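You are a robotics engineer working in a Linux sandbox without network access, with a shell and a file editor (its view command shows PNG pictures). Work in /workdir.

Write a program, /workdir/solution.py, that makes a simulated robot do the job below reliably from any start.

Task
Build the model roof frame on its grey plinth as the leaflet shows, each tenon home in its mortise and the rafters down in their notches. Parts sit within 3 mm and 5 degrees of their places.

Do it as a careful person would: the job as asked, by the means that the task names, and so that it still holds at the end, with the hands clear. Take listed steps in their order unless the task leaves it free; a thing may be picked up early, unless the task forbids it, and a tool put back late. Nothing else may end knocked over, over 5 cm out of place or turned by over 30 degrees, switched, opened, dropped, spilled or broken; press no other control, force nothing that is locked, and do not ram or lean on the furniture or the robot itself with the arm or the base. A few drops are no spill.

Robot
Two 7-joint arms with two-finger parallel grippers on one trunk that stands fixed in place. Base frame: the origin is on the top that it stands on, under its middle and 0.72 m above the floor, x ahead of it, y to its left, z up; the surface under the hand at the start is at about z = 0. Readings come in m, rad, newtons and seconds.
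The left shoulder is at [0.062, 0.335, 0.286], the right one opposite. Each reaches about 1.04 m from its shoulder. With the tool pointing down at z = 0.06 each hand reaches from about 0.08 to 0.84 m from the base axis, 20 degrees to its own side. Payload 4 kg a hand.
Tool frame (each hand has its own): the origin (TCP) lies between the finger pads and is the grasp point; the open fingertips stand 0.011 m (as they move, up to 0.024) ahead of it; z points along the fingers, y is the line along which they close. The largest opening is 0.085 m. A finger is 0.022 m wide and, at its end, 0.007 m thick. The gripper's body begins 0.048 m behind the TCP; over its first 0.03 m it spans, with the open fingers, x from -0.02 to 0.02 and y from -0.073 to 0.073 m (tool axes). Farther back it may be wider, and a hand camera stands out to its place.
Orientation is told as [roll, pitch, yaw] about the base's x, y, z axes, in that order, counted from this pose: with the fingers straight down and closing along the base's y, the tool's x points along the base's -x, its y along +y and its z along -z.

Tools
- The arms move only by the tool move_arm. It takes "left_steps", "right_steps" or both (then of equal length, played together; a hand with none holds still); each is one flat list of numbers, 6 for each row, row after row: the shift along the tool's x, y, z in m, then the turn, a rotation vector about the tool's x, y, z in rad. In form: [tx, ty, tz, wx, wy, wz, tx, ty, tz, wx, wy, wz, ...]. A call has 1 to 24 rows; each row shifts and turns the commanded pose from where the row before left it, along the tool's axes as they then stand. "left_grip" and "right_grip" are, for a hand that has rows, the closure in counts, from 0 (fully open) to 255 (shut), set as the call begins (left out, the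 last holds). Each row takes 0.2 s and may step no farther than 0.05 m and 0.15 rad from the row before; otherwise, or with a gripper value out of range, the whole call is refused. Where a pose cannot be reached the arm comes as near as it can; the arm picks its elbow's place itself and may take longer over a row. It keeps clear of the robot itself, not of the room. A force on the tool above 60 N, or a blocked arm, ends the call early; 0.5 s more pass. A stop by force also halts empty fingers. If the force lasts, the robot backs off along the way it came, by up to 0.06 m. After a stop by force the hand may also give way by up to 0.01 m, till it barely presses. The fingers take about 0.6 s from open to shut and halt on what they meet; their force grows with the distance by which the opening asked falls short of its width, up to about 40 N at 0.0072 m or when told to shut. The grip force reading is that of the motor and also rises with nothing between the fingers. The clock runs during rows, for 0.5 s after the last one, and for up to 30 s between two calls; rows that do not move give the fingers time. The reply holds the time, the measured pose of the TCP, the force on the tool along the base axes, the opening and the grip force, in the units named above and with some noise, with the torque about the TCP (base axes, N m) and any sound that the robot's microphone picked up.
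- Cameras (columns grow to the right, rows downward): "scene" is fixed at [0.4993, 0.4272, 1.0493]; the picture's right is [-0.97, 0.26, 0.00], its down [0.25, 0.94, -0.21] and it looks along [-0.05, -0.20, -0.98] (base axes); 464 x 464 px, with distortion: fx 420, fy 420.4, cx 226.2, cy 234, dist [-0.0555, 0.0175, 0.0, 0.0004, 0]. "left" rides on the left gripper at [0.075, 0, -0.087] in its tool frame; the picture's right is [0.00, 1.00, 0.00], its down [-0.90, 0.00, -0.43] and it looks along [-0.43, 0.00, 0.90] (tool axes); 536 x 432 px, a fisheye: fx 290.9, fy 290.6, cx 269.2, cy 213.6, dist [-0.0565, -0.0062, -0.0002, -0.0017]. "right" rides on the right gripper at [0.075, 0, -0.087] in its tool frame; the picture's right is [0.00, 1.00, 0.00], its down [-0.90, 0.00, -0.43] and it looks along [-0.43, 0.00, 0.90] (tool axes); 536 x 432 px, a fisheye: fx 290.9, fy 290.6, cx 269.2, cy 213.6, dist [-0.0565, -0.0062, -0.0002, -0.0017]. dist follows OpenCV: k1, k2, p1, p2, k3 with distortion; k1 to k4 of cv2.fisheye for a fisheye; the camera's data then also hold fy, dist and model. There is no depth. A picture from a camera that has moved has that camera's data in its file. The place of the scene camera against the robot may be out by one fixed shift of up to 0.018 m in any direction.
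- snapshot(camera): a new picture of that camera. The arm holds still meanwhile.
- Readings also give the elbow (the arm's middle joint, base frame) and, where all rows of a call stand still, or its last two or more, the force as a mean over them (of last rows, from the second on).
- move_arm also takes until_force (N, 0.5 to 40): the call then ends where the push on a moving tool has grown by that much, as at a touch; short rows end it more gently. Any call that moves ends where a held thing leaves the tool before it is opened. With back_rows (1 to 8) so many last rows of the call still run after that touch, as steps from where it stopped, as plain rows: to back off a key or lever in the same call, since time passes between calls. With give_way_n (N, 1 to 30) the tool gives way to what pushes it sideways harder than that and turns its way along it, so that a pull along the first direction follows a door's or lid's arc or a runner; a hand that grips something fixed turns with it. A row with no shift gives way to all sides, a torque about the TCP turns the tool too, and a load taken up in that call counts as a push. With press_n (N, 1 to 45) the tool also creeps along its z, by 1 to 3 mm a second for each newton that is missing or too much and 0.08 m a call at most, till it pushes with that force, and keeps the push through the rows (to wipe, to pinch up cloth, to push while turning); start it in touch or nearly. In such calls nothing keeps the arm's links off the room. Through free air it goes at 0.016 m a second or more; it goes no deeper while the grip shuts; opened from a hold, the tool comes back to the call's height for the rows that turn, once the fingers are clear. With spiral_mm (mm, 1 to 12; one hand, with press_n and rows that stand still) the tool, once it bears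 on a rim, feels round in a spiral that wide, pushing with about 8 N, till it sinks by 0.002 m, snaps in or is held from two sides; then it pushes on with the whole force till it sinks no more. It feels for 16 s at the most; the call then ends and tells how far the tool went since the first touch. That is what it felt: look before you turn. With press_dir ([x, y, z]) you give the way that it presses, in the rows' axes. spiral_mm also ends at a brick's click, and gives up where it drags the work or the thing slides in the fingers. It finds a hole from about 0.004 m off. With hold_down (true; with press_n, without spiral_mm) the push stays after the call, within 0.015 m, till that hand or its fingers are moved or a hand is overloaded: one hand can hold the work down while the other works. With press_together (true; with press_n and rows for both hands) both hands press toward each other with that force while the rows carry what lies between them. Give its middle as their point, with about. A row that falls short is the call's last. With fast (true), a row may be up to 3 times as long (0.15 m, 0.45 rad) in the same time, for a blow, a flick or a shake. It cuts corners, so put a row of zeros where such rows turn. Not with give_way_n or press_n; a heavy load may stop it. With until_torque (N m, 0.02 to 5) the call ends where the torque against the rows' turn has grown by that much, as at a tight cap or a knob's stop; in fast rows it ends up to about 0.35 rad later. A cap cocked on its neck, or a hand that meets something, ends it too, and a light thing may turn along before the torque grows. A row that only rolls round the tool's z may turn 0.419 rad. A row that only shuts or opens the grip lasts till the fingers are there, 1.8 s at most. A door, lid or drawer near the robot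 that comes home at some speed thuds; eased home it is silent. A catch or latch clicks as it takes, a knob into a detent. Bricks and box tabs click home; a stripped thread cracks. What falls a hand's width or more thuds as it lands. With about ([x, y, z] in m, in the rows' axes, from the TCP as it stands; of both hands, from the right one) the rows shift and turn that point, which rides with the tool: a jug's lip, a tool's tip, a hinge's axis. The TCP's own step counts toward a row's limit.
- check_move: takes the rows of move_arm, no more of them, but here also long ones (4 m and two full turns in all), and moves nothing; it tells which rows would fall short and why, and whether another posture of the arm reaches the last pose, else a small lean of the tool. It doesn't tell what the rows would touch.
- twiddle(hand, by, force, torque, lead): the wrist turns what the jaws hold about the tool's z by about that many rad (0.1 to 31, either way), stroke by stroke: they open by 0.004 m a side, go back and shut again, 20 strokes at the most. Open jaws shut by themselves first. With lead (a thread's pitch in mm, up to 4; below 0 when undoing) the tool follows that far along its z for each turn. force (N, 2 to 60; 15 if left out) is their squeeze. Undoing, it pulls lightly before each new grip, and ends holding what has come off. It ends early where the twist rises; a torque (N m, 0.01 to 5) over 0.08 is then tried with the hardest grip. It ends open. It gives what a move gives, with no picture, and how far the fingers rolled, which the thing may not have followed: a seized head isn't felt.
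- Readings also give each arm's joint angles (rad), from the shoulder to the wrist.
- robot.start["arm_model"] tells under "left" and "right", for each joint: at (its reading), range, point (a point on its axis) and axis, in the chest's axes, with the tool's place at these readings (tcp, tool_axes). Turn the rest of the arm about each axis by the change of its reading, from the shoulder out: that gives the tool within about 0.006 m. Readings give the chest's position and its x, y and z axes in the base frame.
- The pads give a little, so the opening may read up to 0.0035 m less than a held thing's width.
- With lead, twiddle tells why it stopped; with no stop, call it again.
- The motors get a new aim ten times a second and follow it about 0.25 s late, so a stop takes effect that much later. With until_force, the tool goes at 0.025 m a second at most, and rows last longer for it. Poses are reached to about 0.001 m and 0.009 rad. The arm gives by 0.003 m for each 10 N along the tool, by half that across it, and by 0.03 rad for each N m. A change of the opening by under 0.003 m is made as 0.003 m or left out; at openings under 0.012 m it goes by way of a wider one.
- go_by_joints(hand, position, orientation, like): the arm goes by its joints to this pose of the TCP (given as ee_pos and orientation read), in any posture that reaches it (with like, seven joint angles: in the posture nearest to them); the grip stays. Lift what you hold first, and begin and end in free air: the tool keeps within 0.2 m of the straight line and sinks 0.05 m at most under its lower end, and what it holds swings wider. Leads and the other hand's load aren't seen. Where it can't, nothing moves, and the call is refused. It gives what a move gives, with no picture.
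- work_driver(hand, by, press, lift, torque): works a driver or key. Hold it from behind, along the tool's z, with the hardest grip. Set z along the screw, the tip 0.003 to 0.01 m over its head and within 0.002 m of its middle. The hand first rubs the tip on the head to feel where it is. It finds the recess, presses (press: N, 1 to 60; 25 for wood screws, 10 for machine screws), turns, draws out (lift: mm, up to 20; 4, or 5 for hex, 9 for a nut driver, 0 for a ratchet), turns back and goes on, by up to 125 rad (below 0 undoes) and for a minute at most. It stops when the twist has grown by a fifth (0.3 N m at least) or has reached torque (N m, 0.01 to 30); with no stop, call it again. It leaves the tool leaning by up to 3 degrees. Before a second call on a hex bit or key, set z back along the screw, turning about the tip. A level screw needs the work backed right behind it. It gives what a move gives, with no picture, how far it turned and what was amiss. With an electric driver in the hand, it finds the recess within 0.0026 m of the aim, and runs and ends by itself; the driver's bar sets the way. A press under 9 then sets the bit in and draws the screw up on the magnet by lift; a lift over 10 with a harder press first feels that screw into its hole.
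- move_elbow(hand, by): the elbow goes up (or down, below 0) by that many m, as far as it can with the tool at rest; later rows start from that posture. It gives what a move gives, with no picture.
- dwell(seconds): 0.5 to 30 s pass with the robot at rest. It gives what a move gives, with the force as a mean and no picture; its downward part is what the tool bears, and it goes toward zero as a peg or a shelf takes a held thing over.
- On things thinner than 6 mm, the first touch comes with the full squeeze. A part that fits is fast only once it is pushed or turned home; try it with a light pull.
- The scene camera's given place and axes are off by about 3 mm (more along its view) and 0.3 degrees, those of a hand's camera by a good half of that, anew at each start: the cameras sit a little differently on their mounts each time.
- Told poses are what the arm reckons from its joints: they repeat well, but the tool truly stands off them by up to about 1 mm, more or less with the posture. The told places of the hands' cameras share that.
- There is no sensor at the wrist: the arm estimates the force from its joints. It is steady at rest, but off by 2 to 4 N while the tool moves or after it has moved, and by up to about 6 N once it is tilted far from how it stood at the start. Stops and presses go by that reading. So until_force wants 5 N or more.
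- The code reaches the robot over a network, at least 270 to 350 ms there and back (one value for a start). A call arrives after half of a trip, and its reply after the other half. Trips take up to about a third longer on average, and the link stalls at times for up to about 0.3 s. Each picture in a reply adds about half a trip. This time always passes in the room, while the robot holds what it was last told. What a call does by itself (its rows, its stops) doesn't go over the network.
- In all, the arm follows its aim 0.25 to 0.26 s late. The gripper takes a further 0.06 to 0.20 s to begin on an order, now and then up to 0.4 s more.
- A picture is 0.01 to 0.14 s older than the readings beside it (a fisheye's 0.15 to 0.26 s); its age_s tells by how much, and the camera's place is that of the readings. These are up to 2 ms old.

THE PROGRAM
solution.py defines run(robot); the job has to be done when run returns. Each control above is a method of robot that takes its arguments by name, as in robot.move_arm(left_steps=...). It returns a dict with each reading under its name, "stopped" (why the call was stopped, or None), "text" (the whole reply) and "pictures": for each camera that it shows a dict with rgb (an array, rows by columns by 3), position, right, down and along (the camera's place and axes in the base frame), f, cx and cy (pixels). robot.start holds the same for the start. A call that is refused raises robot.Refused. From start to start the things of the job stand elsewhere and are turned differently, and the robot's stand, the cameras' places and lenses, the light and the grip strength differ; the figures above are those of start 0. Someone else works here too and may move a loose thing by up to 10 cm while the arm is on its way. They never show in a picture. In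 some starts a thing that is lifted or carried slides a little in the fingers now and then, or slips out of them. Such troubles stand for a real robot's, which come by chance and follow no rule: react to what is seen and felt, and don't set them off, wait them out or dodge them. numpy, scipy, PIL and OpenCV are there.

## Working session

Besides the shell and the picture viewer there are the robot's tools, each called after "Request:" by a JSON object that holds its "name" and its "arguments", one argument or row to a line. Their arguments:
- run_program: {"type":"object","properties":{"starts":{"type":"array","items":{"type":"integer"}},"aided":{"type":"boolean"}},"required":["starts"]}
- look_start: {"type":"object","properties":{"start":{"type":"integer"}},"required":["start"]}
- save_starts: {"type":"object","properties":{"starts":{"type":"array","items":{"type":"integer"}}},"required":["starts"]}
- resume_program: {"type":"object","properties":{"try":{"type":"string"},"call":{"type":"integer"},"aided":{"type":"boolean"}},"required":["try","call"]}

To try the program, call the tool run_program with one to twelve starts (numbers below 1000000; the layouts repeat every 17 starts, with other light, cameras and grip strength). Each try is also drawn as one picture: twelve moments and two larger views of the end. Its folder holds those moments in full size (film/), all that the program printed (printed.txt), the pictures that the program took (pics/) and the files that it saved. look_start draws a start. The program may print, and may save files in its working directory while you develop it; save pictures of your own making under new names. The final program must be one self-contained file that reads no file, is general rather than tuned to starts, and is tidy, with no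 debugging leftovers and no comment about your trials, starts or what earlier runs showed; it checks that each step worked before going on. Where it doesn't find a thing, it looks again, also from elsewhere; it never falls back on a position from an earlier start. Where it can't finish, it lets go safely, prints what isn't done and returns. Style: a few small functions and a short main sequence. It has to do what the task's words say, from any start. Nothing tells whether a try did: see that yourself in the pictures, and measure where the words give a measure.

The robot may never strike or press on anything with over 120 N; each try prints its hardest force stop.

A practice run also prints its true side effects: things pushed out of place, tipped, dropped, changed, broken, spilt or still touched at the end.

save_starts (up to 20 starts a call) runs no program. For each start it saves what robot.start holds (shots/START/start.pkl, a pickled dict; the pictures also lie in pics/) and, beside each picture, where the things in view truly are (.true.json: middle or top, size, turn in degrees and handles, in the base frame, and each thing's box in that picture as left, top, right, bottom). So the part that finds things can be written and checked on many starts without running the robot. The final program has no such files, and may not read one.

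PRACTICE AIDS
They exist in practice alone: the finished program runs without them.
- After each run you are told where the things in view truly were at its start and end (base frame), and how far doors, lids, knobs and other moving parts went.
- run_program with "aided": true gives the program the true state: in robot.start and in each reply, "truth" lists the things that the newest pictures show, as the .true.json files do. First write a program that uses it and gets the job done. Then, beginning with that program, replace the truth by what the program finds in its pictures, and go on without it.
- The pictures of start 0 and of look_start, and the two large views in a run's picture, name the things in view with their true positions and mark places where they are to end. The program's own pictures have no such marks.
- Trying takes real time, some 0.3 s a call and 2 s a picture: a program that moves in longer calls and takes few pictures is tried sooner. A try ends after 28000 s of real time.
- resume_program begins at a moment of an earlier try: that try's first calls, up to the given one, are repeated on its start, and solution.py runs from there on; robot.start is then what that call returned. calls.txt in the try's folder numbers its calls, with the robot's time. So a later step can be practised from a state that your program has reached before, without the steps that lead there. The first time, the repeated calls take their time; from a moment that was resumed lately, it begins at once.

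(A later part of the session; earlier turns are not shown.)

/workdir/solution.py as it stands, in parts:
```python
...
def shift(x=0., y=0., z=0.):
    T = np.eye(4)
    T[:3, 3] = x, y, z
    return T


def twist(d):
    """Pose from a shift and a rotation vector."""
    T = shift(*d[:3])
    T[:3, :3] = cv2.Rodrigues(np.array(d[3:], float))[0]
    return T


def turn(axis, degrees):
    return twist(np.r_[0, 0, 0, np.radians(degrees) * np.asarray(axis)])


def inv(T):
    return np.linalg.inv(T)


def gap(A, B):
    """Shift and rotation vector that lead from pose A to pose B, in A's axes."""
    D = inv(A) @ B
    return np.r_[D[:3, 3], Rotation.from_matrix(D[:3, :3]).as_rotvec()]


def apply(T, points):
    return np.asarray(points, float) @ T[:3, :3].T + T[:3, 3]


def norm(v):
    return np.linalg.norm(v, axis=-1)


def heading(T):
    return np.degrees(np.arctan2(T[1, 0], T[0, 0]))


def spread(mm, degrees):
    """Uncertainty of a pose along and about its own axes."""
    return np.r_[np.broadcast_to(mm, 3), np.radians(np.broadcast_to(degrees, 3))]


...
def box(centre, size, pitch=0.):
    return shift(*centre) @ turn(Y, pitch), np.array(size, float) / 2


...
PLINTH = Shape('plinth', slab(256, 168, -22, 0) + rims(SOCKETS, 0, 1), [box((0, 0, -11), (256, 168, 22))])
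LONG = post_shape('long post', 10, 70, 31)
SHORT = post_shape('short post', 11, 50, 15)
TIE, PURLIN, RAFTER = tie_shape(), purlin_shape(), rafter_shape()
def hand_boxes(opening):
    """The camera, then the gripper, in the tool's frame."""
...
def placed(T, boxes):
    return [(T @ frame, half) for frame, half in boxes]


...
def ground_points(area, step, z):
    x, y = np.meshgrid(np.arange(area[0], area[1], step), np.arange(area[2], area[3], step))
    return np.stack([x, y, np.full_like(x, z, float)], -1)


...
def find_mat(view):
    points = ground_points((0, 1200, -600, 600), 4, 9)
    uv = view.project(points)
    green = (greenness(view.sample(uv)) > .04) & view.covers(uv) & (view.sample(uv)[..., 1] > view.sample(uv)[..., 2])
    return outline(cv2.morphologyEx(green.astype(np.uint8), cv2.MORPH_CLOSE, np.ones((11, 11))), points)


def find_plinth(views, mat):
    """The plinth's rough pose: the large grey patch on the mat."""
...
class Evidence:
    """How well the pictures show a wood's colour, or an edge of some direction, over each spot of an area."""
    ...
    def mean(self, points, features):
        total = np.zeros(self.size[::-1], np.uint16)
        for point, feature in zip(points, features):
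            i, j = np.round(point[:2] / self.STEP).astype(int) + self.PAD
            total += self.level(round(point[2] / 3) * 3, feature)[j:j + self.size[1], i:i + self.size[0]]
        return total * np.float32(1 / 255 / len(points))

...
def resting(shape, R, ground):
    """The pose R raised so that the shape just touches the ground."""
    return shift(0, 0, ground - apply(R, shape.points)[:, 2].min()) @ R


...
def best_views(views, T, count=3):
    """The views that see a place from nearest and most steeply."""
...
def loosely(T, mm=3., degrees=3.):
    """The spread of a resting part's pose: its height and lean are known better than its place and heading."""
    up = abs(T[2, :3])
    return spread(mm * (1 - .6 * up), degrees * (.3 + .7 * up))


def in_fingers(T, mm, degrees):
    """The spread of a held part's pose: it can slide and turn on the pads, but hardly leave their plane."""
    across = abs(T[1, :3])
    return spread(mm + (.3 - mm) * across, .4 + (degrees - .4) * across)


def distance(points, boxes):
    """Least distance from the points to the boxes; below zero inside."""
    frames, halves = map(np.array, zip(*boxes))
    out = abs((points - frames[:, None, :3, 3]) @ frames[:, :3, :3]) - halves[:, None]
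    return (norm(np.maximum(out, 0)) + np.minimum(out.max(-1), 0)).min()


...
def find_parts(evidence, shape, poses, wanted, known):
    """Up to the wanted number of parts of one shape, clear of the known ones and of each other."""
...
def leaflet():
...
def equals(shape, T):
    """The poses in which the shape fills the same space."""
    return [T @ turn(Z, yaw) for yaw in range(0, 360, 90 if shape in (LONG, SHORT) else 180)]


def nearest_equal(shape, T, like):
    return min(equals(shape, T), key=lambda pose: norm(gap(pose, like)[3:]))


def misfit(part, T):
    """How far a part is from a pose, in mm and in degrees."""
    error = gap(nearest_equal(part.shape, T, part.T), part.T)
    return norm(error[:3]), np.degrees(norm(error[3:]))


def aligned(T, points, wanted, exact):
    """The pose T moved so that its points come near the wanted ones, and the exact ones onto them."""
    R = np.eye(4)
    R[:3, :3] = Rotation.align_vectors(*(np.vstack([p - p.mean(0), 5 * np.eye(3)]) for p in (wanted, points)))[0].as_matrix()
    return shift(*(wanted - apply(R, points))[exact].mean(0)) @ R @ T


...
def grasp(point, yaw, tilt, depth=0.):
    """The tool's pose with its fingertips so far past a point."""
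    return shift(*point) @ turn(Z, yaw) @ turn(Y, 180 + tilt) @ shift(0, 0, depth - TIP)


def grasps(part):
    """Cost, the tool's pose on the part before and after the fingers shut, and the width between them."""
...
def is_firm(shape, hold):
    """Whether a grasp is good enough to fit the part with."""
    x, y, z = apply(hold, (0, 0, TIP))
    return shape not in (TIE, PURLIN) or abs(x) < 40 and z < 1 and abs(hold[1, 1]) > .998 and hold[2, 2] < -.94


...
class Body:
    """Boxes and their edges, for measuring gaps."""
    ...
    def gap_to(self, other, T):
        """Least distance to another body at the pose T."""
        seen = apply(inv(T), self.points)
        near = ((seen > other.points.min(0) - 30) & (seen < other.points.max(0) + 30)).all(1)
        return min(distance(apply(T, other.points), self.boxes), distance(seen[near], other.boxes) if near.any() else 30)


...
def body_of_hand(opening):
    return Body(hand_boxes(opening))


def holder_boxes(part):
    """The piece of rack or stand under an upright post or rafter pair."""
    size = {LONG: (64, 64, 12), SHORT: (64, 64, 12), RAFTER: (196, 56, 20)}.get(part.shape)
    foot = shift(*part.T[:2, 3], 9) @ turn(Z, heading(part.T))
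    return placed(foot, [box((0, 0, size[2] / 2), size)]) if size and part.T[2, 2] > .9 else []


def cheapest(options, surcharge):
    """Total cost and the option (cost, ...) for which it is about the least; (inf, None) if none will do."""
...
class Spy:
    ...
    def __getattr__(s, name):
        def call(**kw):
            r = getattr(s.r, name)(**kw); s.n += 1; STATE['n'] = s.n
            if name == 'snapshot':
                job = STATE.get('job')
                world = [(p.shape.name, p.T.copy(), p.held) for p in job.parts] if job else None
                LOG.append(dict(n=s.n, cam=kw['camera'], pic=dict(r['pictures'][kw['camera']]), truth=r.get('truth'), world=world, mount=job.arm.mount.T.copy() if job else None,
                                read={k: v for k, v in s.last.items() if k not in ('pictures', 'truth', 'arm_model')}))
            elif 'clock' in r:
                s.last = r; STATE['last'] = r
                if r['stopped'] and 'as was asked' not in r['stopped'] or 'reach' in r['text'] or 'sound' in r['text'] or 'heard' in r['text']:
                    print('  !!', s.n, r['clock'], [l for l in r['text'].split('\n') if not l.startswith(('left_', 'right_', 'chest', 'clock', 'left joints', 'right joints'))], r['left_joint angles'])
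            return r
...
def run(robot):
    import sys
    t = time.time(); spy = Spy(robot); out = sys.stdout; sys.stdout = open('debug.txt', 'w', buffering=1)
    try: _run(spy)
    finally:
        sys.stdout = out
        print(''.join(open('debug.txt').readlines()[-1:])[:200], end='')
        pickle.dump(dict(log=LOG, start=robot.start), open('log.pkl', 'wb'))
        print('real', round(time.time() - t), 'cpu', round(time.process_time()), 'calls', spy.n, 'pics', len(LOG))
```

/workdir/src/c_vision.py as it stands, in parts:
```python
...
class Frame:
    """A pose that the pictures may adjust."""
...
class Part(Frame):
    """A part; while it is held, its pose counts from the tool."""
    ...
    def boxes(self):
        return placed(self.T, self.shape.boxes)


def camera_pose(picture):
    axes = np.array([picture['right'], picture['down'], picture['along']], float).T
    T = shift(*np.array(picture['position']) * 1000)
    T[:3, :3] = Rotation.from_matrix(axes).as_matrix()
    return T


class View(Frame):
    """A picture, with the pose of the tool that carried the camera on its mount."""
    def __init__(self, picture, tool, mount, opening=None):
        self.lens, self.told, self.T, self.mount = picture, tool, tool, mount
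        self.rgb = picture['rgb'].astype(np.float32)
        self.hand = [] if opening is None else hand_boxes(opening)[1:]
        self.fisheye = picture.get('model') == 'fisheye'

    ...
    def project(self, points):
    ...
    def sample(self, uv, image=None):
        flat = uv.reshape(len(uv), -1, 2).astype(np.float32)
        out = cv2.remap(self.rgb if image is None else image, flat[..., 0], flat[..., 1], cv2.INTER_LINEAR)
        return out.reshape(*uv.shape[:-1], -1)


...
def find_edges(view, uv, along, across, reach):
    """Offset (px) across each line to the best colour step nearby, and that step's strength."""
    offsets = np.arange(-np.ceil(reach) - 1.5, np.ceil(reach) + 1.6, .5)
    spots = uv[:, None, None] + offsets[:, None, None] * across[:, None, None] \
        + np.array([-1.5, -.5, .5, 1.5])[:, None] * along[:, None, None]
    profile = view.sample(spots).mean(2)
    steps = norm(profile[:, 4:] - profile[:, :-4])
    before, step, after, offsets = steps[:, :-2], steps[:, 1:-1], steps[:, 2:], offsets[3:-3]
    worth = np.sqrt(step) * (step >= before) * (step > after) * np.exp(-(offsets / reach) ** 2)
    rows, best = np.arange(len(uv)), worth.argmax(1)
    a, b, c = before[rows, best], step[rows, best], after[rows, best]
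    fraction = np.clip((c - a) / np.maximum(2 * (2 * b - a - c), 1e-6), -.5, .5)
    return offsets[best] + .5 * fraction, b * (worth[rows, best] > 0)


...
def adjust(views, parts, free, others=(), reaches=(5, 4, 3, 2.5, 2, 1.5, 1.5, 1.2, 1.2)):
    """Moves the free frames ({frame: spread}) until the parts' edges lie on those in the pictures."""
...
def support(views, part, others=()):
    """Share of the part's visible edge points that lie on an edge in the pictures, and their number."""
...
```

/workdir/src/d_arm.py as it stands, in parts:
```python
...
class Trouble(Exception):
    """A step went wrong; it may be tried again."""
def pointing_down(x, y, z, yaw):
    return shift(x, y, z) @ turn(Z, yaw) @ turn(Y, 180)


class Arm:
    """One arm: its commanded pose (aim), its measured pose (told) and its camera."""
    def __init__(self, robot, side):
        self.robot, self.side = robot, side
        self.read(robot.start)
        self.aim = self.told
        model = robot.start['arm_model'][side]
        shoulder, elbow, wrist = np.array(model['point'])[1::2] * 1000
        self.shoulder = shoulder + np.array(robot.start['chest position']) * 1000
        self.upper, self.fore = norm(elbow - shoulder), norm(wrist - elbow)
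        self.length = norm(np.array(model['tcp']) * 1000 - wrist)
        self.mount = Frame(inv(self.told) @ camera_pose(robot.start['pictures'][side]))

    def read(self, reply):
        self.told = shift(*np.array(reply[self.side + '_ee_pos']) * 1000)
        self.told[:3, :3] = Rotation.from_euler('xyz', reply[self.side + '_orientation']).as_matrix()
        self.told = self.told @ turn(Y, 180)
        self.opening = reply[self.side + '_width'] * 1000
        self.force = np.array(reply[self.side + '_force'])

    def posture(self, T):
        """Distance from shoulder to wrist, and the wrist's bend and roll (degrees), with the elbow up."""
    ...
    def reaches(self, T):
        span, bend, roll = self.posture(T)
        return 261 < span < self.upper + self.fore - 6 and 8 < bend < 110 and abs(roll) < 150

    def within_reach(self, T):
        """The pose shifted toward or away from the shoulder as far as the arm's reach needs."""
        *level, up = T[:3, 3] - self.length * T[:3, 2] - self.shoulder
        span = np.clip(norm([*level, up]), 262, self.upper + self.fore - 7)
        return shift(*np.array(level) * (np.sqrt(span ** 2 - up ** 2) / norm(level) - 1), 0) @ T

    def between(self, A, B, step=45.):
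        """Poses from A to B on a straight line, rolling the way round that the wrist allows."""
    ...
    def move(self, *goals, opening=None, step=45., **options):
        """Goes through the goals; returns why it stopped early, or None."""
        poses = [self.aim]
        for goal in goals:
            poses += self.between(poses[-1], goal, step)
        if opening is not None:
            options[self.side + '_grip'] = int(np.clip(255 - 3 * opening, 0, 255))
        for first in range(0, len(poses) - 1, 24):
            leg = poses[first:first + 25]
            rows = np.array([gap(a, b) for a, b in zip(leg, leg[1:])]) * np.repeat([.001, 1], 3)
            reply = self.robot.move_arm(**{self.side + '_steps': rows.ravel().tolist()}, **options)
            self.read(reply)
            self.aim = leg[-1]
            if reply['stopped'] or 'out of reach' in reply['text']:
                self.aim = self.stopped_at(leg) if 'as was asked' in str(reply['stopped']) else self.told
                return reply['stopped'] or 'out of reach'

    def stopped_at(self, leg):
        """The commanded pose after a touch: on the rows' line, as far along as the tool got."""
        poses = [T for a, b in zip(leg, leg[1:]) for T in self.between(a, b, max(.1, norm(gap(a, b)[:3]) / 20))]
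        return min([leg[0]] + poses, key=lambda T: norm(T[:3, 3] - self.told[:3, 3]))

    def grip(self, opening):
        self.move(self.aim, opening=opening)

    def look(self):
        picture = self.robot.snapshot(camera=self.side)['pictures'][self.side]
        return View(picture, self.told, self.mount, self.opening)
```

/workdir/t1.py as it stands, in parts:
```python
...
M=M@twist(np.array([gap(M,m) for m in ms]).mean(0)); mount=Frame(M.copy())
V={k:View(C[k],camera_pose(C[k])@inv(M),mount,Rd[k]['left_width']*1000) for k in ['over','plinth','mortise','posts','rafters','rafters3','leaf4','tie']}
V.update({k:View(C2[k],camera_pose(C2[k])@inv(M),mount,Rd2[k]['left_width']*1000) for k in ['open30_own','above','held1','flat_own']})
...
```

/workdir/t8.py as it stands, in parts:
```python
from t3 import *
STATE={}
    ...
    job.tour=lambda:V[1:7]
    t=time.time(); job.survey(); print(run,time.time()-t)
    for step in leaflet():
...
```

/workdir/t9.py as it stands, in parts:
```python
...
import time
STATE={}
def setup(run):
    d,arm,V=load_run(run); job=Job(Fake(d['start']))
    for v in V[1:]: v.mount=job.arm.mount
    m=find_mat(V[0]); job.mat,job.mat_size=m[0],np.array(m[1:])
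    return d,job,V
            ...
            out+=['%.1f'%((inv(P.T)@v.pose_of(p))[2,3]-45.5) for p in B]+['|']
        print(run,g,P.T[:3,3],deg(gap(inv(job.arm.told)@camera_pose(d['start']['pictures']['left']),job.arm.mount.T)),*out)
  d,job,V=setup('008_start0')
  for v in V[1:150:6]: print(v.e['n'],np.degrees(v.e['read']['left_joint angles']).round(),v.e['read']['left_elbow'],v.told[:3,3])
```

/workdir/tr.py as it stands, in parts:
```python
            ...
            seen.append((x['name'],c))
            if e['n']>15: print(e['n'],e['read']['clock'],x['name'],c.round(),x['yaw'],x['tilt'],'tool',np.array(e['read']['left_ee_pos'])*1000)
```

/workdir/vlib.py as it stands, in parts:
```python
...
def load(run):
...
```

```bash
cd /workdir
python - <<'E'
s=open('/workdir/src/c_vision.py').read()
s=s.replace('''        self.rgb = picture['rgb'].astype(np.float32)
''','''        self.rgb = picture['rgb'].astype(np.float32)
        self.light = self.rgb ** 2
''')
s=s.replace('''    profile = view.sample(spots).mean(2)
    steps = norm(profile[:, 4:] - profile[:, :-4])
''','''    profile = view.sample(spots, view.light).mean(2)
    level = np.sqrt(profile.mean((1, 2)) + 100)[:, None]
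    steps = norm(profile[:, 4:] - profile[:, :-4]) / (2 * level)
''')
open('/workdir/src/c_vision.py','w').write(s)

s=open('/workdir/src/d_arm.py').read()
s=s.replace('''        self.force = np.array(reply[self.side + '_force'])
''','''        self.force = np.array(reply[self.side + '_force'])
        self.elbow = np.array(reply[self.side + '_elbow']) * 1000
''')
s=s.replace('''                return reply['stopped'] or 'out of reach'
''','''                return reply['stopped'] or 'out of reach'
        drift = gap(self.aim, self.told)
        if norm(self.force) < 4.5 and norm(drift[:3]) < 3:
            self.aim = self.aim @ twist(.35 * drift)
''')
s=s.replace('''    def grip(self, opening):
        self.move(self.aim, opening=opening)
''','''    def raise_elbow(self):
        """Brings the elbow back up if it has sagged to one side."""
        to_wrist = self.told[:3, 3] - self.length * self.told[:3, 2] - self.shoulder
        span = norm(to_wrist)
        along = min((span ** 2 + self.upper ** 2 - self.fore ** 2) / (2 * span), self.upper)
        top = self.shoulder[2] + (along * to_wrist[2] + np.sqrt(self.upper ** 2 - along ** 2) * norm(to_wrist[:2])) / span
        if top - self.elbow[2] > 20:
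            print('  elbow', top - self.elbow[2], np.degrees(STATE['last']['left_joint angles']).round())  # dbg
            self.read(self.robot.move_elbow(hand=self.side, by=(top - self.elbow[2] - 3) / 1000))
            print('  elbow', top - self.elbow[2], np.degrees(STATE['last']['left_joint angles']).round(), deg(gap(self.aim, self.told)))  # dbg
''')
open('/workdir/src/d_arm.py','w').write(s)
E
cat > src/g_job.py <<'E'
# ---------------------------------------------------------------- the work

COUNTS = {RAFTER: 4, LONG: 4, PURLIN: 3, TIE: 2, SHORT: 2}
SURVEY = [(-205, 10, 190, -90), (10, 20, 190, -90), (200, 0, 170, -90),
          (180, -10, 170, -260), (-20, 10, 190, -260), (-170, 50, 200, -180)]


class Job:
    """What is known of the table, and the moves that build the frame."""

    def __init__(self, robot):
        self.robot, self.arm = robot, Arm(robot, 'left')
        self.mat = self.plinth = self.held = None
        self.loose, self.built, self.holders, self.tours = [], {}, [], 0

    @property
    def parts(self):
        return [part for part in (self.plinth, *self.built.values(), *self.loose, self.held) if part]

    def place_of(self, step):
        return self.plinth.T @ step.pose

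    # ------------------------------------------------------------ moving

    def room(self, without=None):
        """Everything the hand could touch, with table and mat counted 3 mm low."""
        ground = [box((500, 0, -53), (2000, 2000, 100)), box((*self.arm.shoulder[:2], 150), (130, 130, 420))]
        ground += placed(self.mat, [box((0, 0, -8), (*self.mat_size, 10))])
        solid = [b for part in self.parts if part is not without and not part.held for b in part.boxes()]
        return Body(solid + self.holders, ground)

    def hand(self):
        return Body(hand_boxes(self.arm.opening) + (self.held.boxes() if self.held else []))

    def go(self, *poses, **options):
        """Moves the tool; any stop but a touch that was asked for is trouble."""
        stop = self.arm.move(*poses, **options)
        if stop and 'as was asked' not in stop:
            raise Trouble(stop)
        return stop

    def travel(self, goal, opening=None):
        """Goes up, across at the least height that clears everything, and down."""
        arm, room, hand = self.arm, self.room(), self.hand()
        arm.raise_elbow()
        for height in np.arange(min(arm.aim[2, 3], goal[2, 3]), 420, 15):
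            A, B = (arm.within_reach(shift(0, 0, max(0, height - T[2, 3])) @ T) for T in (arm.aim, goal))
            margin = 6 if norm(gap(A, B) * (1, 1, 1, 200, 200, 200)) < 100 else 16
            if all(room.gap_to(hand, arm.within_reach(T)) > margin for T in [A, B] + arm.between(A, B, 15)):
                return self.go(A, *map(arm.within_reach, arm.between(A, B)), goal, opening=opening)
        raise Trouble('no free way')

    # ------------------------------------------------------------ looking

    def locate_mat(self):
        picture = self.robot.snapshot(camera='scene')['pictures']['scene']
        found = find_mat(View(picture, np.eye(4), Frame(camera_pose(picture))))
        if found is None or found[1] < 300:
            raise Trouble('the mat is not in view')
        self.mat, self.mat_size = found[0], np.array(found[1:])

    def locate_plinth(self, views):
        """Fits the plinth where it was or where its colour shows; the first fit also calibrates the camera."""
        mount, old = self.arm.mount, self.plinth
        guesses = [old.T] * bool(old) if old else []
        guesses += (find_plinth(views, self.mat) or [])[:1]
        for guess in guesses:
            plinth = Part(PLINTH, guess)
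            cover = [Part(p.shape, guess @ inv(old.T) @ p.T) for p in self.built.values()] + [self.held] * bool(self.held)
            camera = {} if old else {mount: spread(3, .5)}
            adjust(views, [plinth], {plinth: spread((8, 8, 4), (.3, .3, 3)), **camera}, cover, (10, 8, 6, 5, 4, 3, 2, 2))
            adjust(views, [plinth], {plinth: spread(5, (.1, .1, 2)), **camera, **{v: spread(.5, .1) for v in views}}, cover)
            if support(views, plinth, cover)[0] > .5:
                break
        else:
            raise Trouble('the plinth is not in view')
        for part in self.built.values():
            part.T = plinth.T @ inv(old.T) @ part.T
        if not old:
            patch = apply(plinth.T, ground_points((-60, 60, -40, 20), 10, 0)).reshape(-1, 3)
            mount.white = np.median(np.vstack([view.sample(view.project(patch)) for view in views]), 0)
        self.plinth = plinth

    def tour(self):
        """Pictures of the whole table, from other places each time."""
        if self.mat is None:
            self.locate_mat()
        top = max([122] + [apply(part.T, part.shape.points)[:, 2].max() for part in self.built.values()])
        top += self.hand().points[:, 2].max() + 30
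        aside = min(self.tours, 1) * 30 * np.array([np.cos(2.4 * self.tours), np.sin(2.4 * self.tours)])
        self.tours += 1
        raised = self.arm.within_reach(shift(0, 0, max(0, top + 20 - self.arm.aim[2, 3])) @ self.arm.aim)
        self.go(raised, opening=None if self.held else 85)
        views = []
        for x, y, z, yaw in SURVEY:
            self.arm.raise_elbow()
            self.go(self.arm.within_reach(self.mat @ pointing_down(*(aside + (x, y)), max(z, top), yaw)))
            views.append(self.arm.look())
        return views

    def survey(self, step):
        """Finds the plinth, what stands built on it, and the loose parts; the step's kind is also sought lying down."""
        views = self.tour()
        self.locate_plinth(views)
        self.loose = []
        for done in [*self.built, step][::-1]:
            part = self.built.pop(done, None) or Part(step.shape, self.place_of(step))
            if self.is_seated(done, part, best_views(views, part.T, 4)):
                self.built[done] = part
        evidence = Evidence(views, (100, 1050, -20, 440))
        for shape, poses in [(shape, standing_poses) for shape in COUNTS] + [(step.shape, fallen_poses)]:
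            missing = COUNTS[shape] - sum(part.shape is shape for part in self.parts)
            if missing > 0:
                self.loose += find_parts(evidence, shape, poses(shape, self.plinth.T), missing, self.parts)
        if not self.holders:
            self.holders = [b for part in self.loose for b in holder_boxes(part)]
        print('survey', STATE['n'], len(self.built), ' '.join('%s(%d,%d,%d,t%d)' % (p.shape.name[0], *p.T[:3, 3], round(np.degrees(np.arccos(p.T[2, 2])))) for p in self.loose))  # dbg

    def measure(self, views, spreads=None):
        """Fits the views to the plinth and what is built, and any given parts ({part: spread}) to the views."""
        free = {**{view: spread(.6, .06) for view in views}, **(spreads or {})}
        adjust(views, list(dict.fromkeys([self.plinth, *self.built.values(), *(spreads or {})])), free, self.parts)

    def is_seated(self, step, part, views):
        """Whether the pictures show the part at home in the step's place."""
        adjust(views, [part], {part: spread(1.2, 1.5)}, self.parts)
        mm, degrees = misfit(part, self.place_of(step))
        share = support(views, part, self.parts)[0]
        print('  seated %s %.2f' % (part.shape.name, share), deg(gap(nearest_equal(part.shape, self.place_of(step), part.T), part.T)))  # dbg
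        place = nearest_equal(part.shape, self.place_of(step), part.T)
        part.T = place @ twist(gap(place, part.T) * (1, 1, 0, 0, 0, 1))
        return share > .45 and mm < 2.5 and degrees < 4.8

    def feel(self, view):
        """Updates the held part's pose in the fingers from a picture."""
        part, before = self.held, self.held.T
        fits = []
        for slid, tipped in [(0, 0)] + list(itertools.product((0, 4, 9), (0, -5, 5, -12, 12))):
            part.T = shift(0, 0, slid + 12) @ turn(Y, tipped) @ shift(0, 0, -12) @ before
            adjust([view], [part], {part: in_fingers(part.T, *((3, 4) if fits else (.3, .4)))}, self.parts)
            share = support([view], part, self.parts)[0]
            fits.append((share + .08 * (not fits), part.T))
            if len(fits) == 2 and max(fit[0] for fit in fits) > .75:
                break
        share, part.T = max(fits, key=lambda fit: fit[0])
        if len(fits) > 2 or norm(deg(gap(inv(before), inv(part.T)))) > .8: print('    feel', len(fits), np.array([share] + [f[0] for f in fits[:2]]), deg(gap(inv(before), inv(part.T))))  # dbg
        if share < .35 or self.arm.opening < 5:
            raise Trouble('the %s is not in the fingers as it should be' % part.shape.name)

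    # ------------------------------------------------------------ planning

    def awkwardness(self, room, hand, poses):
        """Cost of tool poses by their reach and their room; inf if one will not do."""
        if not all(T[2, 2] < -.4 and self.arm.reaches(T) for T in poses):
            return np.inf
        space = min(room.gap_to(hand, T) for T in poses)
        span, _, roll = self.arm.posture(poses[0])
        return np.inf if space < 1.5 else 2 * max(0, 5 - space) + max(0, abs(roll) - 110) / 10 + max(0, 320 - span) / 12

    def rests(self, part):
        """Cost and pose for setting a beam down on the mat. Set down leaning, it falls onto its next face."""
        if part.shape not in (TIE, PURLIN):
            return []
        room, body, spots = self.room(part), Body(part.shape.boxes[:1]), []
        for x, y, yaw in itertools.product(range(-200, 300, 20), range(-126, 127, 14), (0, 90)):
            T = self.mat @ shift(x, y, 0) @ turn(Z, yaw)
            corner = abs(apply(turn(Z, yaw), part.shape.high)[:2]) + (abs(x), abs(y))
            if (corner < self.mat_size / 2 - 8).all() and 250 < norm(T[:2, 3] - self.arm.shoulder[:2]) < 700:
                spots.append((min(35, distance(apply(T @ shift(0, 0, 12), body.points), room.solids)), T))
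        spots = sorted([spot for spot in spots if spot[0] > 15], key=lambda spot: -spot[0])[:12]
        lying = 90 * round(np.arccos(-part.T[2, 2] if part.held else min(part.T[2, 2], 1)) / (np.pi / 2))
        rolls = [(12, lying - 50), (100, lying)] if lying else [(50, 0)]
        return [(cost - space / 3, T @ resting(part.shape, turn(Z, yaw) @ turn(X, side * roll), 0))
                for space, T in spots for yaw in (0, 180) for side in (-1, 1) for cost, roll in rolls]

    def destination(self, step, hold, width, room, rests):
        """Cost and choice of where a part held so goes next: to its place, or to a rest to be gripped anew."""
        hand = body_of_hand(round(width) + 3)
        places = [(0 if is_firm(step.shape, hold) else 200, T) for T in equals(step.shape, self.place_of(step))]
        return cheapest(places + rests, lambda T: self.awkwardness(room, hand, [T @ hold, shift(0, 0, 45) @ T @ hold]))

    def plan(self, step, part):
        """Cost and choice of the best grasp on a part."""
        room, rests = self.room(part), self.rests(part)
        onward = {}

        def surcharge(reach, hold, width, slack):
            T = part.T @ reach
            cost = self.awkwardness(room, body_of_hand(round(width + slack)), [T, T @ shift(0, 0, -20), T @ shift(0, 0, -50)])
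            if cost < np.inf and hold.tobytes() not in onward:
                onward[hold.tobytes()] = self.destination(step, hold, width, room, rests)[0]
            return cost + onward.get(hold.tobytes(), np.inf)

        options = [(cost + extra, reach, hold, width, slack) for cost, reach, hold, width in grasps(part)
                   for extra, slack in ((0, 12), (3, 5))]
        return cheapest(options, surcharge)

    # ------------------------------------------------------------ handling

    def choose(self, step):
        """The loose part that is easiest to take for this step, and its grasp."""
        parts = [part for part in self.loose if part.shape is step.shape]
        for part in sorted(parts, key=lambda part: abs(norm(part.T[:2, 3] - self.arm.shoulder[:2]) - 400) - 999 * (part.T[2, 2] > .9)):
            cost, choice = self.plan(step, part)
            if choice:
                return part, choice
        raise Trouble('no %s that can be taken' % step.shape.name)

    def approach(self, step):
        """Hovers over a part until the picture shows it where the grasp was planned."""
        for attempt in range(3):
            part, (cost, reach, hold, width, slack) = self.choose(step)
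            print('  pick', show(part.T), 'cost %.1f' % cost, show(reach @ turn(Y, 180)), round(width), slack)  # dbg
            self.travel(part.T @ reach @ shift(0, 0, -50), opening=width + slack)
            view, before = self.arm.look(), part.T
            adjust([view], [part], {part: loosely(part.T, 2, 1.5)}, self.parts)
            share = support([view], part, self.parts)
            print('  hover %.2f %d' % share, deg(gap(before, part.T)))  # dbg
            if share[0] < .45:
                break
            if max(misfit(part, before)) < 3:
                return part, part.T @ reach, hold, width + slack
        raise Trouble('the %s is not where it was seen' % step.shape.name)

    def pick(self, step):
        part, pose, hold, opening = self.approach(step)
        self.go(pose @ shift(0, 0, -22))
        if self.go(pose, until_force=18) and norm(gap(self.arm.told, pose)[:3]) > 4:
            raise Trouble('the fingers met something')
        self.go(pose, opening=0)
        self.loose.remove(part)
        self.held = Part(part.shape, twist(gap(self.arm.told, pose) * (1, 0, 1, 0, 1, 0)) @ inv(hold), held=True)
        print('  gripped', self.arm.opening, deg(gap(self.arm.told, pose)), self.arm.force)  # dbg
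        self.go(self.arm.within_reach(shift(0, 0, 25) @ pose), step=12)
        if not 9 < self.arm.opening < opening:
            raise Trouble('the grasp missed')

    def release(self, by):
        """Lets go of the part and draws the fingers back."""
        self.go(self.arm.aim, opening=self.arm.opening + by)
        self.held, back = None, self.arm.aim @ shift(0, 0, -25)
        self.go(back, self.arm.within_reach(shift(0, 0, 30) @ back), step=15)

    def set_down(self, T):
        """Lowers the held beam onto the mat at the pose T, lets go and sees how it lies."""
        shape = self.held.shape
        self.travel(shift(0, 0, 15) @ T @ inv(self.held.T))
        self.feel(self.arm.look())
        self.go(shift(0, 0, -1.5) @ T @ inv(self.held.T), until_force=8)
        print('  down', deg(gap(T, self.arm.told @ self.held.T)), self.arm.force)  # dbg
        self.release(4)
        views = []
        for side in (-1, 1):
            self.travel(self.arm.within_reach(pointing_down(*T[:2, 3], 110, heading(T) % 180 - 270) @ shift(-30, 50 * side, 0)), opening=85)
            views.append(self.arm.look())
        poses = [resting(shape, turn(Z, heading(T) + yaw), 9) for yaw in range(-15, 16)]
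        area = T[0, 3] - 50, T[0, 3] + 50, T[1, 3] - 50, T[1, 3] + 50
        self.loose += find_parts(Evidence(views, area), shape, poses, 1, self.parts)
        print('  lies', show(self.loose[-1].T))  # dbg

    def mouths(self, step, hover):
        """Where the step's joints are now, from pictures taken beside them."""
        carriers = [self.built[carrier] for carrier in step.carriers if carrier]
        views = []
        for side in (-1, 1) * (len(carriers) > 1):
            self.travel(self.arm.within_reach(hover @ shift(-45, 35 * side, -10)))
            views.append(self.arm.look())
            self.feel(views[-1])
        if views:
            self.measure(views, {part: spread((.4, .4, .02), (.08, .08, 1)) for part in carriers})
        mouths = apply(self.plinth.T, step.mouths)
        for i, carrier in enumerate(step.carriers):
            if carrier:
                T = self.built[carrier].T
                mouths[i, :2] = apply(T @ inv(nearest_equal(carrier.shape, self.place_of(carrier), T)), mouths[i])[:2]
        if carriers: print('  mouths', (apply(inv(self.plinth.T), mouths) - step.mouths)[:, :2].ravel())  # dbg
        return mouths

    def fit(self, step, place):
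        """Feels the held part into its joints, one after the other, and pushes it home; returns its pose."""
        hover = shift(0, 0, step.depth + 14) @ place
        mouths = self.mouths(step, hover @ inv(self.held.T))
        ends = apply(self.plinth.T, step.mouths) - step.depth * Z
        self.travel(hover @ inv(self.held.T))
        inside, pushes = np.zeros(len(mouths), bool), 0
        for attempt in range(25):
            view = self.arm.look()
            self.feel(view)
            self.measure([view])
            pose = view.T @ self.held.T
            offsets = apply(pose @ inv(place), ends) - mouths
            heights = offsets[:, 2]
            inside = heights < np.where(inside, -1.5, -2.6)
            print('   ', STATE['n'], (offsets @ self.plinth.T[:3, :3]).ravel(), 'F', self.arm.force, 'err', deg(gap(self.arm.aim, self.arm.told))[:3], 'view', gap(view.told, view.T)[:3], '%.2f' % support([view], self.plinth, self.parts)[0])  # dbg
            if support([view], self.plinth, self.parts)[0] < .3:
                raise Trouble('the plinth is not where it was')
            if pushes and heights.max() < 1 + .4 * pushes - step.depth:
                return pose

            def tool(heights, exact, aside=np.zeros(3)):
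                wanted = mouths + np.outer(heights, Z) + np.outer(~inside, aside)
                return view.told @ inv(view.T) @ aligned(place, ends, wanted, exact) @ inv(self.held.T)

            if inside.all() and pushes < 5:
                level = np.ones(len(mouths))
                self.go(tool(level * heights.mean() - 1, inside), tool(level * (-step.depth - 2), inside), until_force=10)
                pushes += 1
                continue
            sought = ~inside if len(inside) != 2 else np.arange(2) == np.argmin(inside)
            if not sought.any():
                break
            aside = .25 * np.sqrt(attempt) * np.array([np.cos(2.4 * attempt), np.sin(2.4 * attempt), 0])
            over = np.where(inside, -6., 2.5)
            lifted = shift(0, 0, 3 * (heights.min() < 2 and not inside.any())) @ self.arm.told
            self.go(lifted, *[tool(over, sought, aside)] * 2, tool(np.where(sought, -4.5, over), sought, aside), step=10)
            pushes = 0
        raise Trouble('the %s does not go in' % step.shape.name)

    def build(self, step):
        """One go at a step: the part is fitted, or else laid so that it can be gripped better."""
        if not self.held:
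            self.pick(step)
        self.feel(self.arm.look())
        rests = self.rests(self.held)
        cost, choice = self.destination(step, inv(self.held.T), self.arm.opening, self.room(), rests)
        if choice is None:
            raise Trouble('the %s cannot be brought anywhere as it is held' % step.shape.name)
        print('  destination %.1f' % cost, show(choice[1]), 'hold', show(inv(self.held.T) @ turn(Y, 180)))  # dbg
        if any(choice is rest for rest in rests):
            return self.set_down(choice[1])
        part = Part(step.shape, self.fit(step, choice[1]))
        self.release(9)
        view = self.arm.look()
        self.measure([view])
        if not self.is_seated(step, part, [view]):
            raise Trouble('the %s is not seated' % step.shape.name)
        self.built[step] = part

    def recover(self, step):
        """Gets the hand clear after trouble and looks at everything anew."""
        if self.held:
            self.arm.move(self.arm.aim, opening=0)
            if self.arm.opening < 5:
                self.held = None
        self.arm.move(self.arm.within_reach(shift(0, 0, 40) @ self.arm.aim))
        self.survey(step)


E
cat > src/h_main.py <<'E'
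def park(arm):
    """Takes the idle arm up and out of the way."""
    arm.move(shift(0, 0, 380 - arm.aim[2, 3]) @ arm.aim, pointing_down(330, -230, 400, -20))


def run(robot):
    job, steps = Job(robot), leaflet()
    if not restore(job, steps):  # dbg
     park(Arm(robot, 'right'))
     job.survey(steps[0])
    troubles = 0
    for attempt in range(45):
        step = next((step for step in steps if step not in job.built), None)
        if step is None:
            return print('The frame is built.')
        checkpoint(job, steps, step, troubles)  # dbg
        try:
            job.build(step)
        except Trouble as trouble:
            print('Trouble:', trouble)
            troubles += 1
            checkpoint(job, steps, step, troubles)  # dbg
            job.recover(step)
    print('Not done: the', step.shape.name, 'and what follows it')
E
cat > devhook.py <<'E'


# ---- development hooks
import pickle, time, traceback
np.set_printoptions(precision=2, suppress=True, linewidth=200)
LOG, STATE, SAVES = [], {'n': 0}, {}
CFG = dict(troubles=1, resume=None, until=99)
#CFG
SH = {s.name: s for s in (PLINTH, LONG, SHORT, TIE, PURLIN, RAFTER)}
class Abort(Exception): pass
def show(T): return '%s %s' % (T[:3, 3].round(1), Rotation.from_matrix(T[:3, :3]).as_euler('xyz', degrees=True).round(1))
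def deg(g): return np.r_[g[:3], np.degrees(g[3:])]
def checkpoint(job, steps, step, troubles):
    pk = lambda p: p and (p.shape.name, p.T.copy(), p.held)
    SAVES[STATE['n']] = dict(aim=job.arm.aim, mount=job.arm.mount.T, white=job.arm.mount.white, mat=job.mat, mat_size=job.mat_size, plinth=pk(job.plinth), held=pk(job.held),
        built=[(steps.index(s), pk(p)) for s, p in job.built.items()], loose=[pk(p) for p in job.loose], holders=job.holders, tours=job.tours, last={k: v for k, v in STATE['last'].items() if k != 'pictures'})
    pickle.dump(dict(saves=SAVES, start=STATE['start']), open('saves.pkl', 'wb'))
    print('STEP', steps.index(step), step.shape.name, 'call', STATE['n'], 'clock', STATE['last']['clock'], 'real', round(time.time() - STATE['t']))
    if troubles >= CFG['troubles'] or steps.index(step) >= CFG['until']: raise Abort
def restore(job, steps):
    STATE['job'] = job
    if not CFG['resume']: return False
    s = STATE['saved']; un = lambda p: p and Part(SH[p[0]], p[1], p[2])
    job.arm.read(s['last']); STATE['last'] = s['last']; job.arm.aim = s['aim']; job.arm.mount.T = s['mount']; job.arm.mount.white = s['white']
    job.mat, job.mat_size, job.plinth, job.held, job.holders, job.tours = s['mat'], s['mat_size'], un(s['plinth']), un(s['held']), s['holders'], s['tours']
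    job.built = {steps[i]: un(p) for i, p in s['built']}; job.loose = [un(p) for p in s['loose']]
    if CFG.get('recover'): job.recover(next(s for s in steps if s not in job.built))
    return True
class Spy:
    def __init__(s, robot): s.r, s.start, s.Refused = robot, STATE['start'], robot.Refused; STATE['last'] = robot.start
    def __getattr__(s, name):
        def call(**kw):
            r = getattr(s.r, name)(**kw); STATE['n'] += 1
            if name == 'snapshot':
                job = STATE.get('job')
                world = [(p.shape.name, p.T.copy(), p.held) for p in job.parts] if job else None
                LOG.append(dict(n=STATE['n'], cam=kw['camera'], pic=dict(r['pictures'][kw['camera']]), truth=r.get('truth'), world=world, mount=job.arm.mount.T.copy() if job else None,
                                read={k: v for k, v in STATE['last'].items() if k not in ('pictures', 'truth', 'arm_model')}))
            elif 'clock' in r:
                STATE['last'] = r
                if r['stopped'] and 'as was asked' not in r['stopped'] or 'reach' in r['text'] or 'sound' in r['text'] or 'heard' in r['text']:
                    print('  !!', STATE['n'], r['clock'], [l for l in r['text'].split('\n') if not l.startswith(('left_', 'right_', 'chest', 'clock', 'left joints', 'right joints'))], np.degrees(r['left_joint angles']).round(), r['left_width'], r['left_ee_pos'])
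            return r
        return call
_run = run
def run(robot):
    import sys
    STATE['start'] = robot.start
    if CFG['resume']:
        d = pickle.load(open('/workdir/runs/%s/saves.pkl' % CFG['resume'][0], 'rb'))
        STATE['start'], STATE['saved'], STATE['n'] = d['start'], d['saves'][CFG['resume'][1]], CFG['resume'][1]
    STATE['t'] = time.time(); spy = Spy(robot); out = sys.stdout; sys.stdout = open('debug.txt', 'w', buffering=1)
    try: _run(spy)
    except Abort: print('aborted')
    except Exception: print(traceback.format_exc())
    finally:
        sys.stdout = out
        lines = open('debug.txt').readlines()
        print(''.join([l[:150].rstrip() + '\n' for l in lines[:-1] if l.startswith('Trouble')][:6] + lines[-1:])[:900], end='')
        pickle.dump(dict(log=LOG, start=STATE['start']), open('log.pkl', 'wb'))
        print('real', round(time.time() - STATE['t']), 'cpu', round(time.process_time()), 'calls', STATE['n'], 'pics', len(LOG))
E
cat > mk.sh <<'E'
#!/bin/bash
# mk.sh dev "troubles=1,resume=('009_start0',105),until=6,recover=1" | mk.sh final
cd /workdir
if [ "$1" = final ]; then cat src/*.py | grep -v '# dbg$' | sed 's/^     \([a-z]\)/    \1/' > solution.py
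else cat src/*.py devhook.py | sed "s/^#CFG/CFG.update($2)/" > solution.py; fi
python -m py_compile solution.py && wc -l solution.py
E
sed -i 's/job.survey(); print/job.survey(leaflet()[0]); print/; s/^STATE={}/import dev; dev.STATE={"n":0}/; /job.survey=lambda/d' t8.py
python t8.py 007_start13 | cut -c1-200; ./mk.sh dev "troubles=1"
```

```text
  seated long post 0.21 [-0.27 -0.68 -0.91 -1.13  0.81  0.87]
survey 0 0 r(313,168,66,t0) r(174,172,66,t0) r(220,171,66,t0) r(266,169,65,t0) l(293,298,66,t0) l(245,299,66,t1) l(295,346,67,t1) l(197,301,66,t0) n(798,207,15,t1) n(746,161,16,t1) n(868,250,7,t89) t(
007_start13 10.93576955795288
long  0.3s [294. 298.] cost 2 [ 3.13 -0.   30.23] [  0. -10. 180.] 12 [319.  38.  -4.] ->0 [583. 244.  75.] [601.  70.  -7.]
long  0.2s [295. 346.] cost 2 [ 3.13 -0.   30.23] [  0. -10. 180.] 12 [317.  38.   1.] ->0 [579. 134.  75.] [625.  74. -17.]
long  0.1s [246. 300.] cost 4 [ 6.16 -0.   29.41] [  0. -20. 180.] 12 [320.  46.  -3.] ->0 [413. 249.  76.] [487.  64.  -7.]
long  0.1s [198. 301.] cost 6 [ 9.   -0.   28.09] [  0. -30. 180.] 12 [316.  50.  -3.] ->0 [409. 139.  75.] [559.  79. -15.]
tie b 0.9s [408. 331.] cost 3 [-0.   -0.97 18.49] [ 3. -0. -0.] 12 [354.  22.   9.] ->0 [581. 189. 108.] [563.  58.  76.]
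tie b 1.2s [606. 297.] cost 7 [-37.5   0.   22. ] [ 0. -0.  0.] 12 [590.  53.  -4.] ->0 [411. 194. 108.] [423.  44.  65.]
notch 0.6s [746. 162.] cost -0 [-0.  0. 19.] [ 0. -0.  0.] 12 [705.  75.  78.] ->0 [494. 136. 124.] [507.  53. -23.]
notch 0.9s [798. 207.] cost 9 [ 6.21  1.23 23.51] [-3.11 14.98 -0.8 ] 12 [723.  78.  92.] ->0 [498. 246. 124.] [397.  28. -18.]
short 0.0s [247. 348.] cost 4 [ 6.16 -0.   27.91] [  0. -20. 180.] 12 [305.  39.   4.] ->0 [581. 189. 143.] [675.  98. -11.]
no short post that can be taken
notch 9.2s [868. 251.] cost 26 [-25.79  28.16  -7.55] [104.51   3.84 165.49] 5 [721.  64. -88.] ->6 [493. 345.  21.] [564.  82.  54.]
rafte 0.3s [313. 169.] cost 2 [-4.17  0.   62.64] [  0. -10.   0.] 12 [369.  45.  42.] ->4 [608. 188. 148.] [628.  78.  69.]
rafte 0.1s [267. 170.] cost 0 [-0.  0. 63.] [ 0. -0.  0.] 12 [307.  35.  53.] ->1 [536. 190. 148.] [ 552.   66. -105.]
rafte 0.2s [221. 171.] cost 0 [-0.  0. 63.] [ 0. -0.  0.] 12 [278.  33.  47.] ->1 [456. 192. 148.] [483.  60.  72.]
rafte 0.1s [175. 173.] cost 2 [-4.17  0.   62.64] [  0. -10.   0.] 12 [290.  42.  24.] ->4 [384. 195. 148.] [408.  53. -95.]
1246 solution.py
```

```bash
cd /workdir && wc -l src/* && cat > t10.py <<'E'
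from t9 import *
import dev
for run in ('006_start1','006_start3','006_start4','007_start11','007_start12','007_start13','007_start16','008_start0','008_start2'):
    out=[]
    for G in (1,1.5,2):
        d,job,V=setup(run); V=V[:7]
        for v in V: v.light=(v.rgb**G*(150**(2-G))*(2/G)**2).astype(np.float32)
        job.locate_plinth(V[1:7]); P=job.plinth
        out.append('%.1f %s'%(P.T[2,3],deg(gap(inv(job.arm.told)@camera_pose(d['start']['pictures']['left']),job.arm.mount.T))[:3]))
    print(run,*out,sep=' | ')
E
python t10.py
```

```text
   58 src/a_head.py
  122 src/b_shapes.py
  169 src/c_vision.py
  105 src/d_arm.py
  229 src/e_find.py
  130 src/f_plan.py
  348 src/g_job.py
   24 src/h_main.py
 1185 total
006_start1 | 31.9 [0.69 2.38 1.26] | 32.0 [0.66 2.41 0.98] | 32.1 [0.62 2.43 0.76]
006_start3 | 31.3 [ 1.31 -0.94 -1.08] | 31.3 [ 1.29 -0.97 -1.28] | 31.3 [ 1.3  -1.02 -1.42]
006_start4 | 32.2 [ 1.71 -0.61 -0.81] | 32.1 [ 1.68 -0.62 -0.94] | 32.0 [ 1.69 -0.65 -1.12]
007_start11 | 31.4 [ 0.94 -1.56 -0.67] | 31.5 [ 0.88 -1.49 -1.01] | 31.4 [ 0.85 -1.44 -1.26]
007_start12 | 31.5 [ 0.13  0.6  -0.98] | 31.2 [ 0.14  0.34 -1.03] | 30.8 [ 0.09  0.17 -0.94]
007_start13 | 30.0 [-0.25 -0.71 -1.65] | 30.0 [-0.16 -0.78 -2.03] | 29.9 [-0.13 -0.78 -2.29]
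007_start16 | 31.5 [-1.97  0.22 -0.42] | 30.8 [-2.11 -0.08 -0.24] | 30.3 [-2.15 -0.28 -0.17]
008_start0 | 31.8 [ 1.22 -0.23  0.14] | 31.7 [ 1.15 -0.3   0.16] | 31.5 [ 1.12 -0.37  0.15]
008_start2 | 31.5 [-0.24 -1.88  0.01] | 31.5 [-0.28 -2.21 -0.43] | 31.5 [-0.28 -2.28 -0.75]
```

Request:
{"name": "run_program", "arguments": {
  "starts": [0,4],
  "aided": true
}}

```text
start 0: the program ran to its end; ended at 161 s after 107 calls; force stops 0; side effects: none; picture: runs/009_start0/film.png
truly, at the start (base frame, m): model plinth middle [0.496, 0.188, 0.02], turned 180.0 degrees; long model post middle [0.292, 0.29, 0.067], turned 180.0 degrees; long model post middle [0.244, 0.29, 0.067], turned 180.0 degrees; long model post middle [0.196, 0.291, 0.067], turned 180.0 degrees; long model post middle [0.292, 0.338, 0.067], turned 180.0 degrees; model tie beam middle [0.587, 0.324, 0.017], turned -90.0 degrees; short model post middle [0.244, 0.338, 0.048], turned 180.0 degrees; model tie beam middle [0.405, 0.325, 0.017], turned -90.0 degrees; short model post middle [0.196, 0.339, 0.048], turned 180.0 degrees; notched model beam middle [0.701, 0.211, 0.017], turned -90.0 degrees; notched model beam middle [0.749, 0.211, 0.017], turned -90.0 degrees; notched model beam middle [0.859, 0.213, 0.008], turned 91.0 degrees; model rafter pair middle [0.314, 0.161, 0.067], turned 180.0 degrees; model rafter pair middle [0.268, 0.161, 0.067], turned 180.0 degrees; model rafter pair middle [0.222, 0.162, 0.067], turned 180.0 degrees; model rafter pair middle [0.176, 0.162, 0.067], turned 180.0 degrees
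truly, at the end (base frame, m): model plinth middle [0.496, 0.188, 0.02], turned 180.0 degrees; long model post middle [0.292, 0.29, 0.067], turned 180.0 degrees; long model post middle [0.581, 0.132, 0.076], turned 180.0 degrees; long model post middle [0.412, 0.243, 0.076], turned -180.0 degrees; long model post middle [0.582, 0.242, 0.076], turned 180.0 degrees; model tie beam middle [0.587, 0.324, 0.017], turned -90.0 degrees; short model post middle [0.244, 0.338, 0.048], turned 180.0 degrees; model tie beam middle [0.405, 0.325, 0.017], turned -90.0 degrees; short model post middle [0.196, 0.339, 0.048], turned 180.0 degrees; notched model beam middle [0.701, 0.211, 0.017], turned -90.0 degrees; notched model beam middle [0.749, 0.211, 0.017], turned -90.0 degrees; notched model beam middle [0.859, 0.213, 0.008], turned 91.0 degrees; model rafter pair middle [0.314, 0.161, 0.067], turned 180.0 degrees; model rafter pair middle [0.268, 0.161, 0.067], turned 180.0 degrees; model rafter pair middle [0.222, 0.161, 0.067], turned 180.0 degrees; model rafter pair middle [0.176, 0.162, 0.067], turned 180.0 degrees
Trouble: the long post is not where it was seen
aborted
real 351 cpu 18 calls 107 pics 47

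start 4: the program ran to its end; ended at 401 s after 245 calls; force stops 0; side effects: roof purlin2 is still touched; picture: runs/009_start4/film.png
truly, at the start (base frame, m): model plinth middle [0.487, 0.175, 0.02], turned 177.0 degrees; long model post middle [0.287, 0.286, 0.067], turned 177.0 degrees; long model post middle [0.239, 0.288, 0.067], turned 177.0 degrees; long model post middle [0.191, 0.291, 0.067], turned 177.0 degrees; long model post middle [0.289, 0.334, 0.067], turned 177.0 degrees; model tie beam middle [0.587, 0.327, 0.017], turned -86.0 degrees; short model post middle [0.241, 0.336, 0.048], turned 177.0 degrees; model tie beam middle [0.421, 0.371, 0.009], turned -93.0 degrees; short model post middle [0.193, 0.339, 0.048], turned 177.0 degrees; notched model beam middle [0.703, 0.24, 0.017], turned 90.0 degrees; notched model beam middle [0.74, 0.188, 0.017], turned -93.0 degrees; notched model beam middle [0.887, 0.15, 0.008], turned 68.0 degrees; model rafter pair middle [0.303, 0.156, 0.067], turned 177.0 degrees; model rafter pair middle [0.257, 0.158, 0.067], turned 177.0 degrees; model rafter pair middle [0.212, 0.161, 0.067], turned 177.0 degrees; model rafter pair middle [0.166, 0.163, 0.067], turned 177.0 degrees
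truly, at the end (base frame, m): model plinth middle [0.487, 0.175, 0.02], turned 177.0 degrees; long model post middle [0.575, 0.225, 0.076], turned 177.0 degrees; long model post middle [0.405, 0.234, 0.076], turned 177.0 degrees; long model post middle [0.399, 0.125, 0.076], turned 177.0 degrees; long model post middle [0.569, 0.116, 0.076], turned 177.0 degrees; model tie beam middle [0.572, 0.17, 0.109], turned -3.0 degrees; short model post middle [0.573, 0.17, 0.143], turned 177.0 degrees; model tie beam middle [0.402, 0.179, 0.109], turned 177.0 degrees; short model post middle [0.402, 0.18, 0.143], turned 177.0 degrees; notched model beam middle [0.484, 0.12, 0.125], turned -3.0 degrees; notched model beam middle [0.49, 0.23, 0.125], turned -3.0 degrees; notched model beam middle [0.487, 0.175, 0.177], turned 177.0 degrees; model rafter pair middle [0.303, 0.156, 0.067], turned 177.0 degrees; model rafter pair middle [0.258, 0.158, 0.067], turned 177.0 degrees; model rafter pair middle [0.212, 0.161, 0.067], turned 177.0 degrees; model rafter pair middle [0.166, 0.163, 0.067], turned 177.0 degrees
Trouble: the plinth is not where it was
aborted
real 789 cpu 44 calls 245 pics 96
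```

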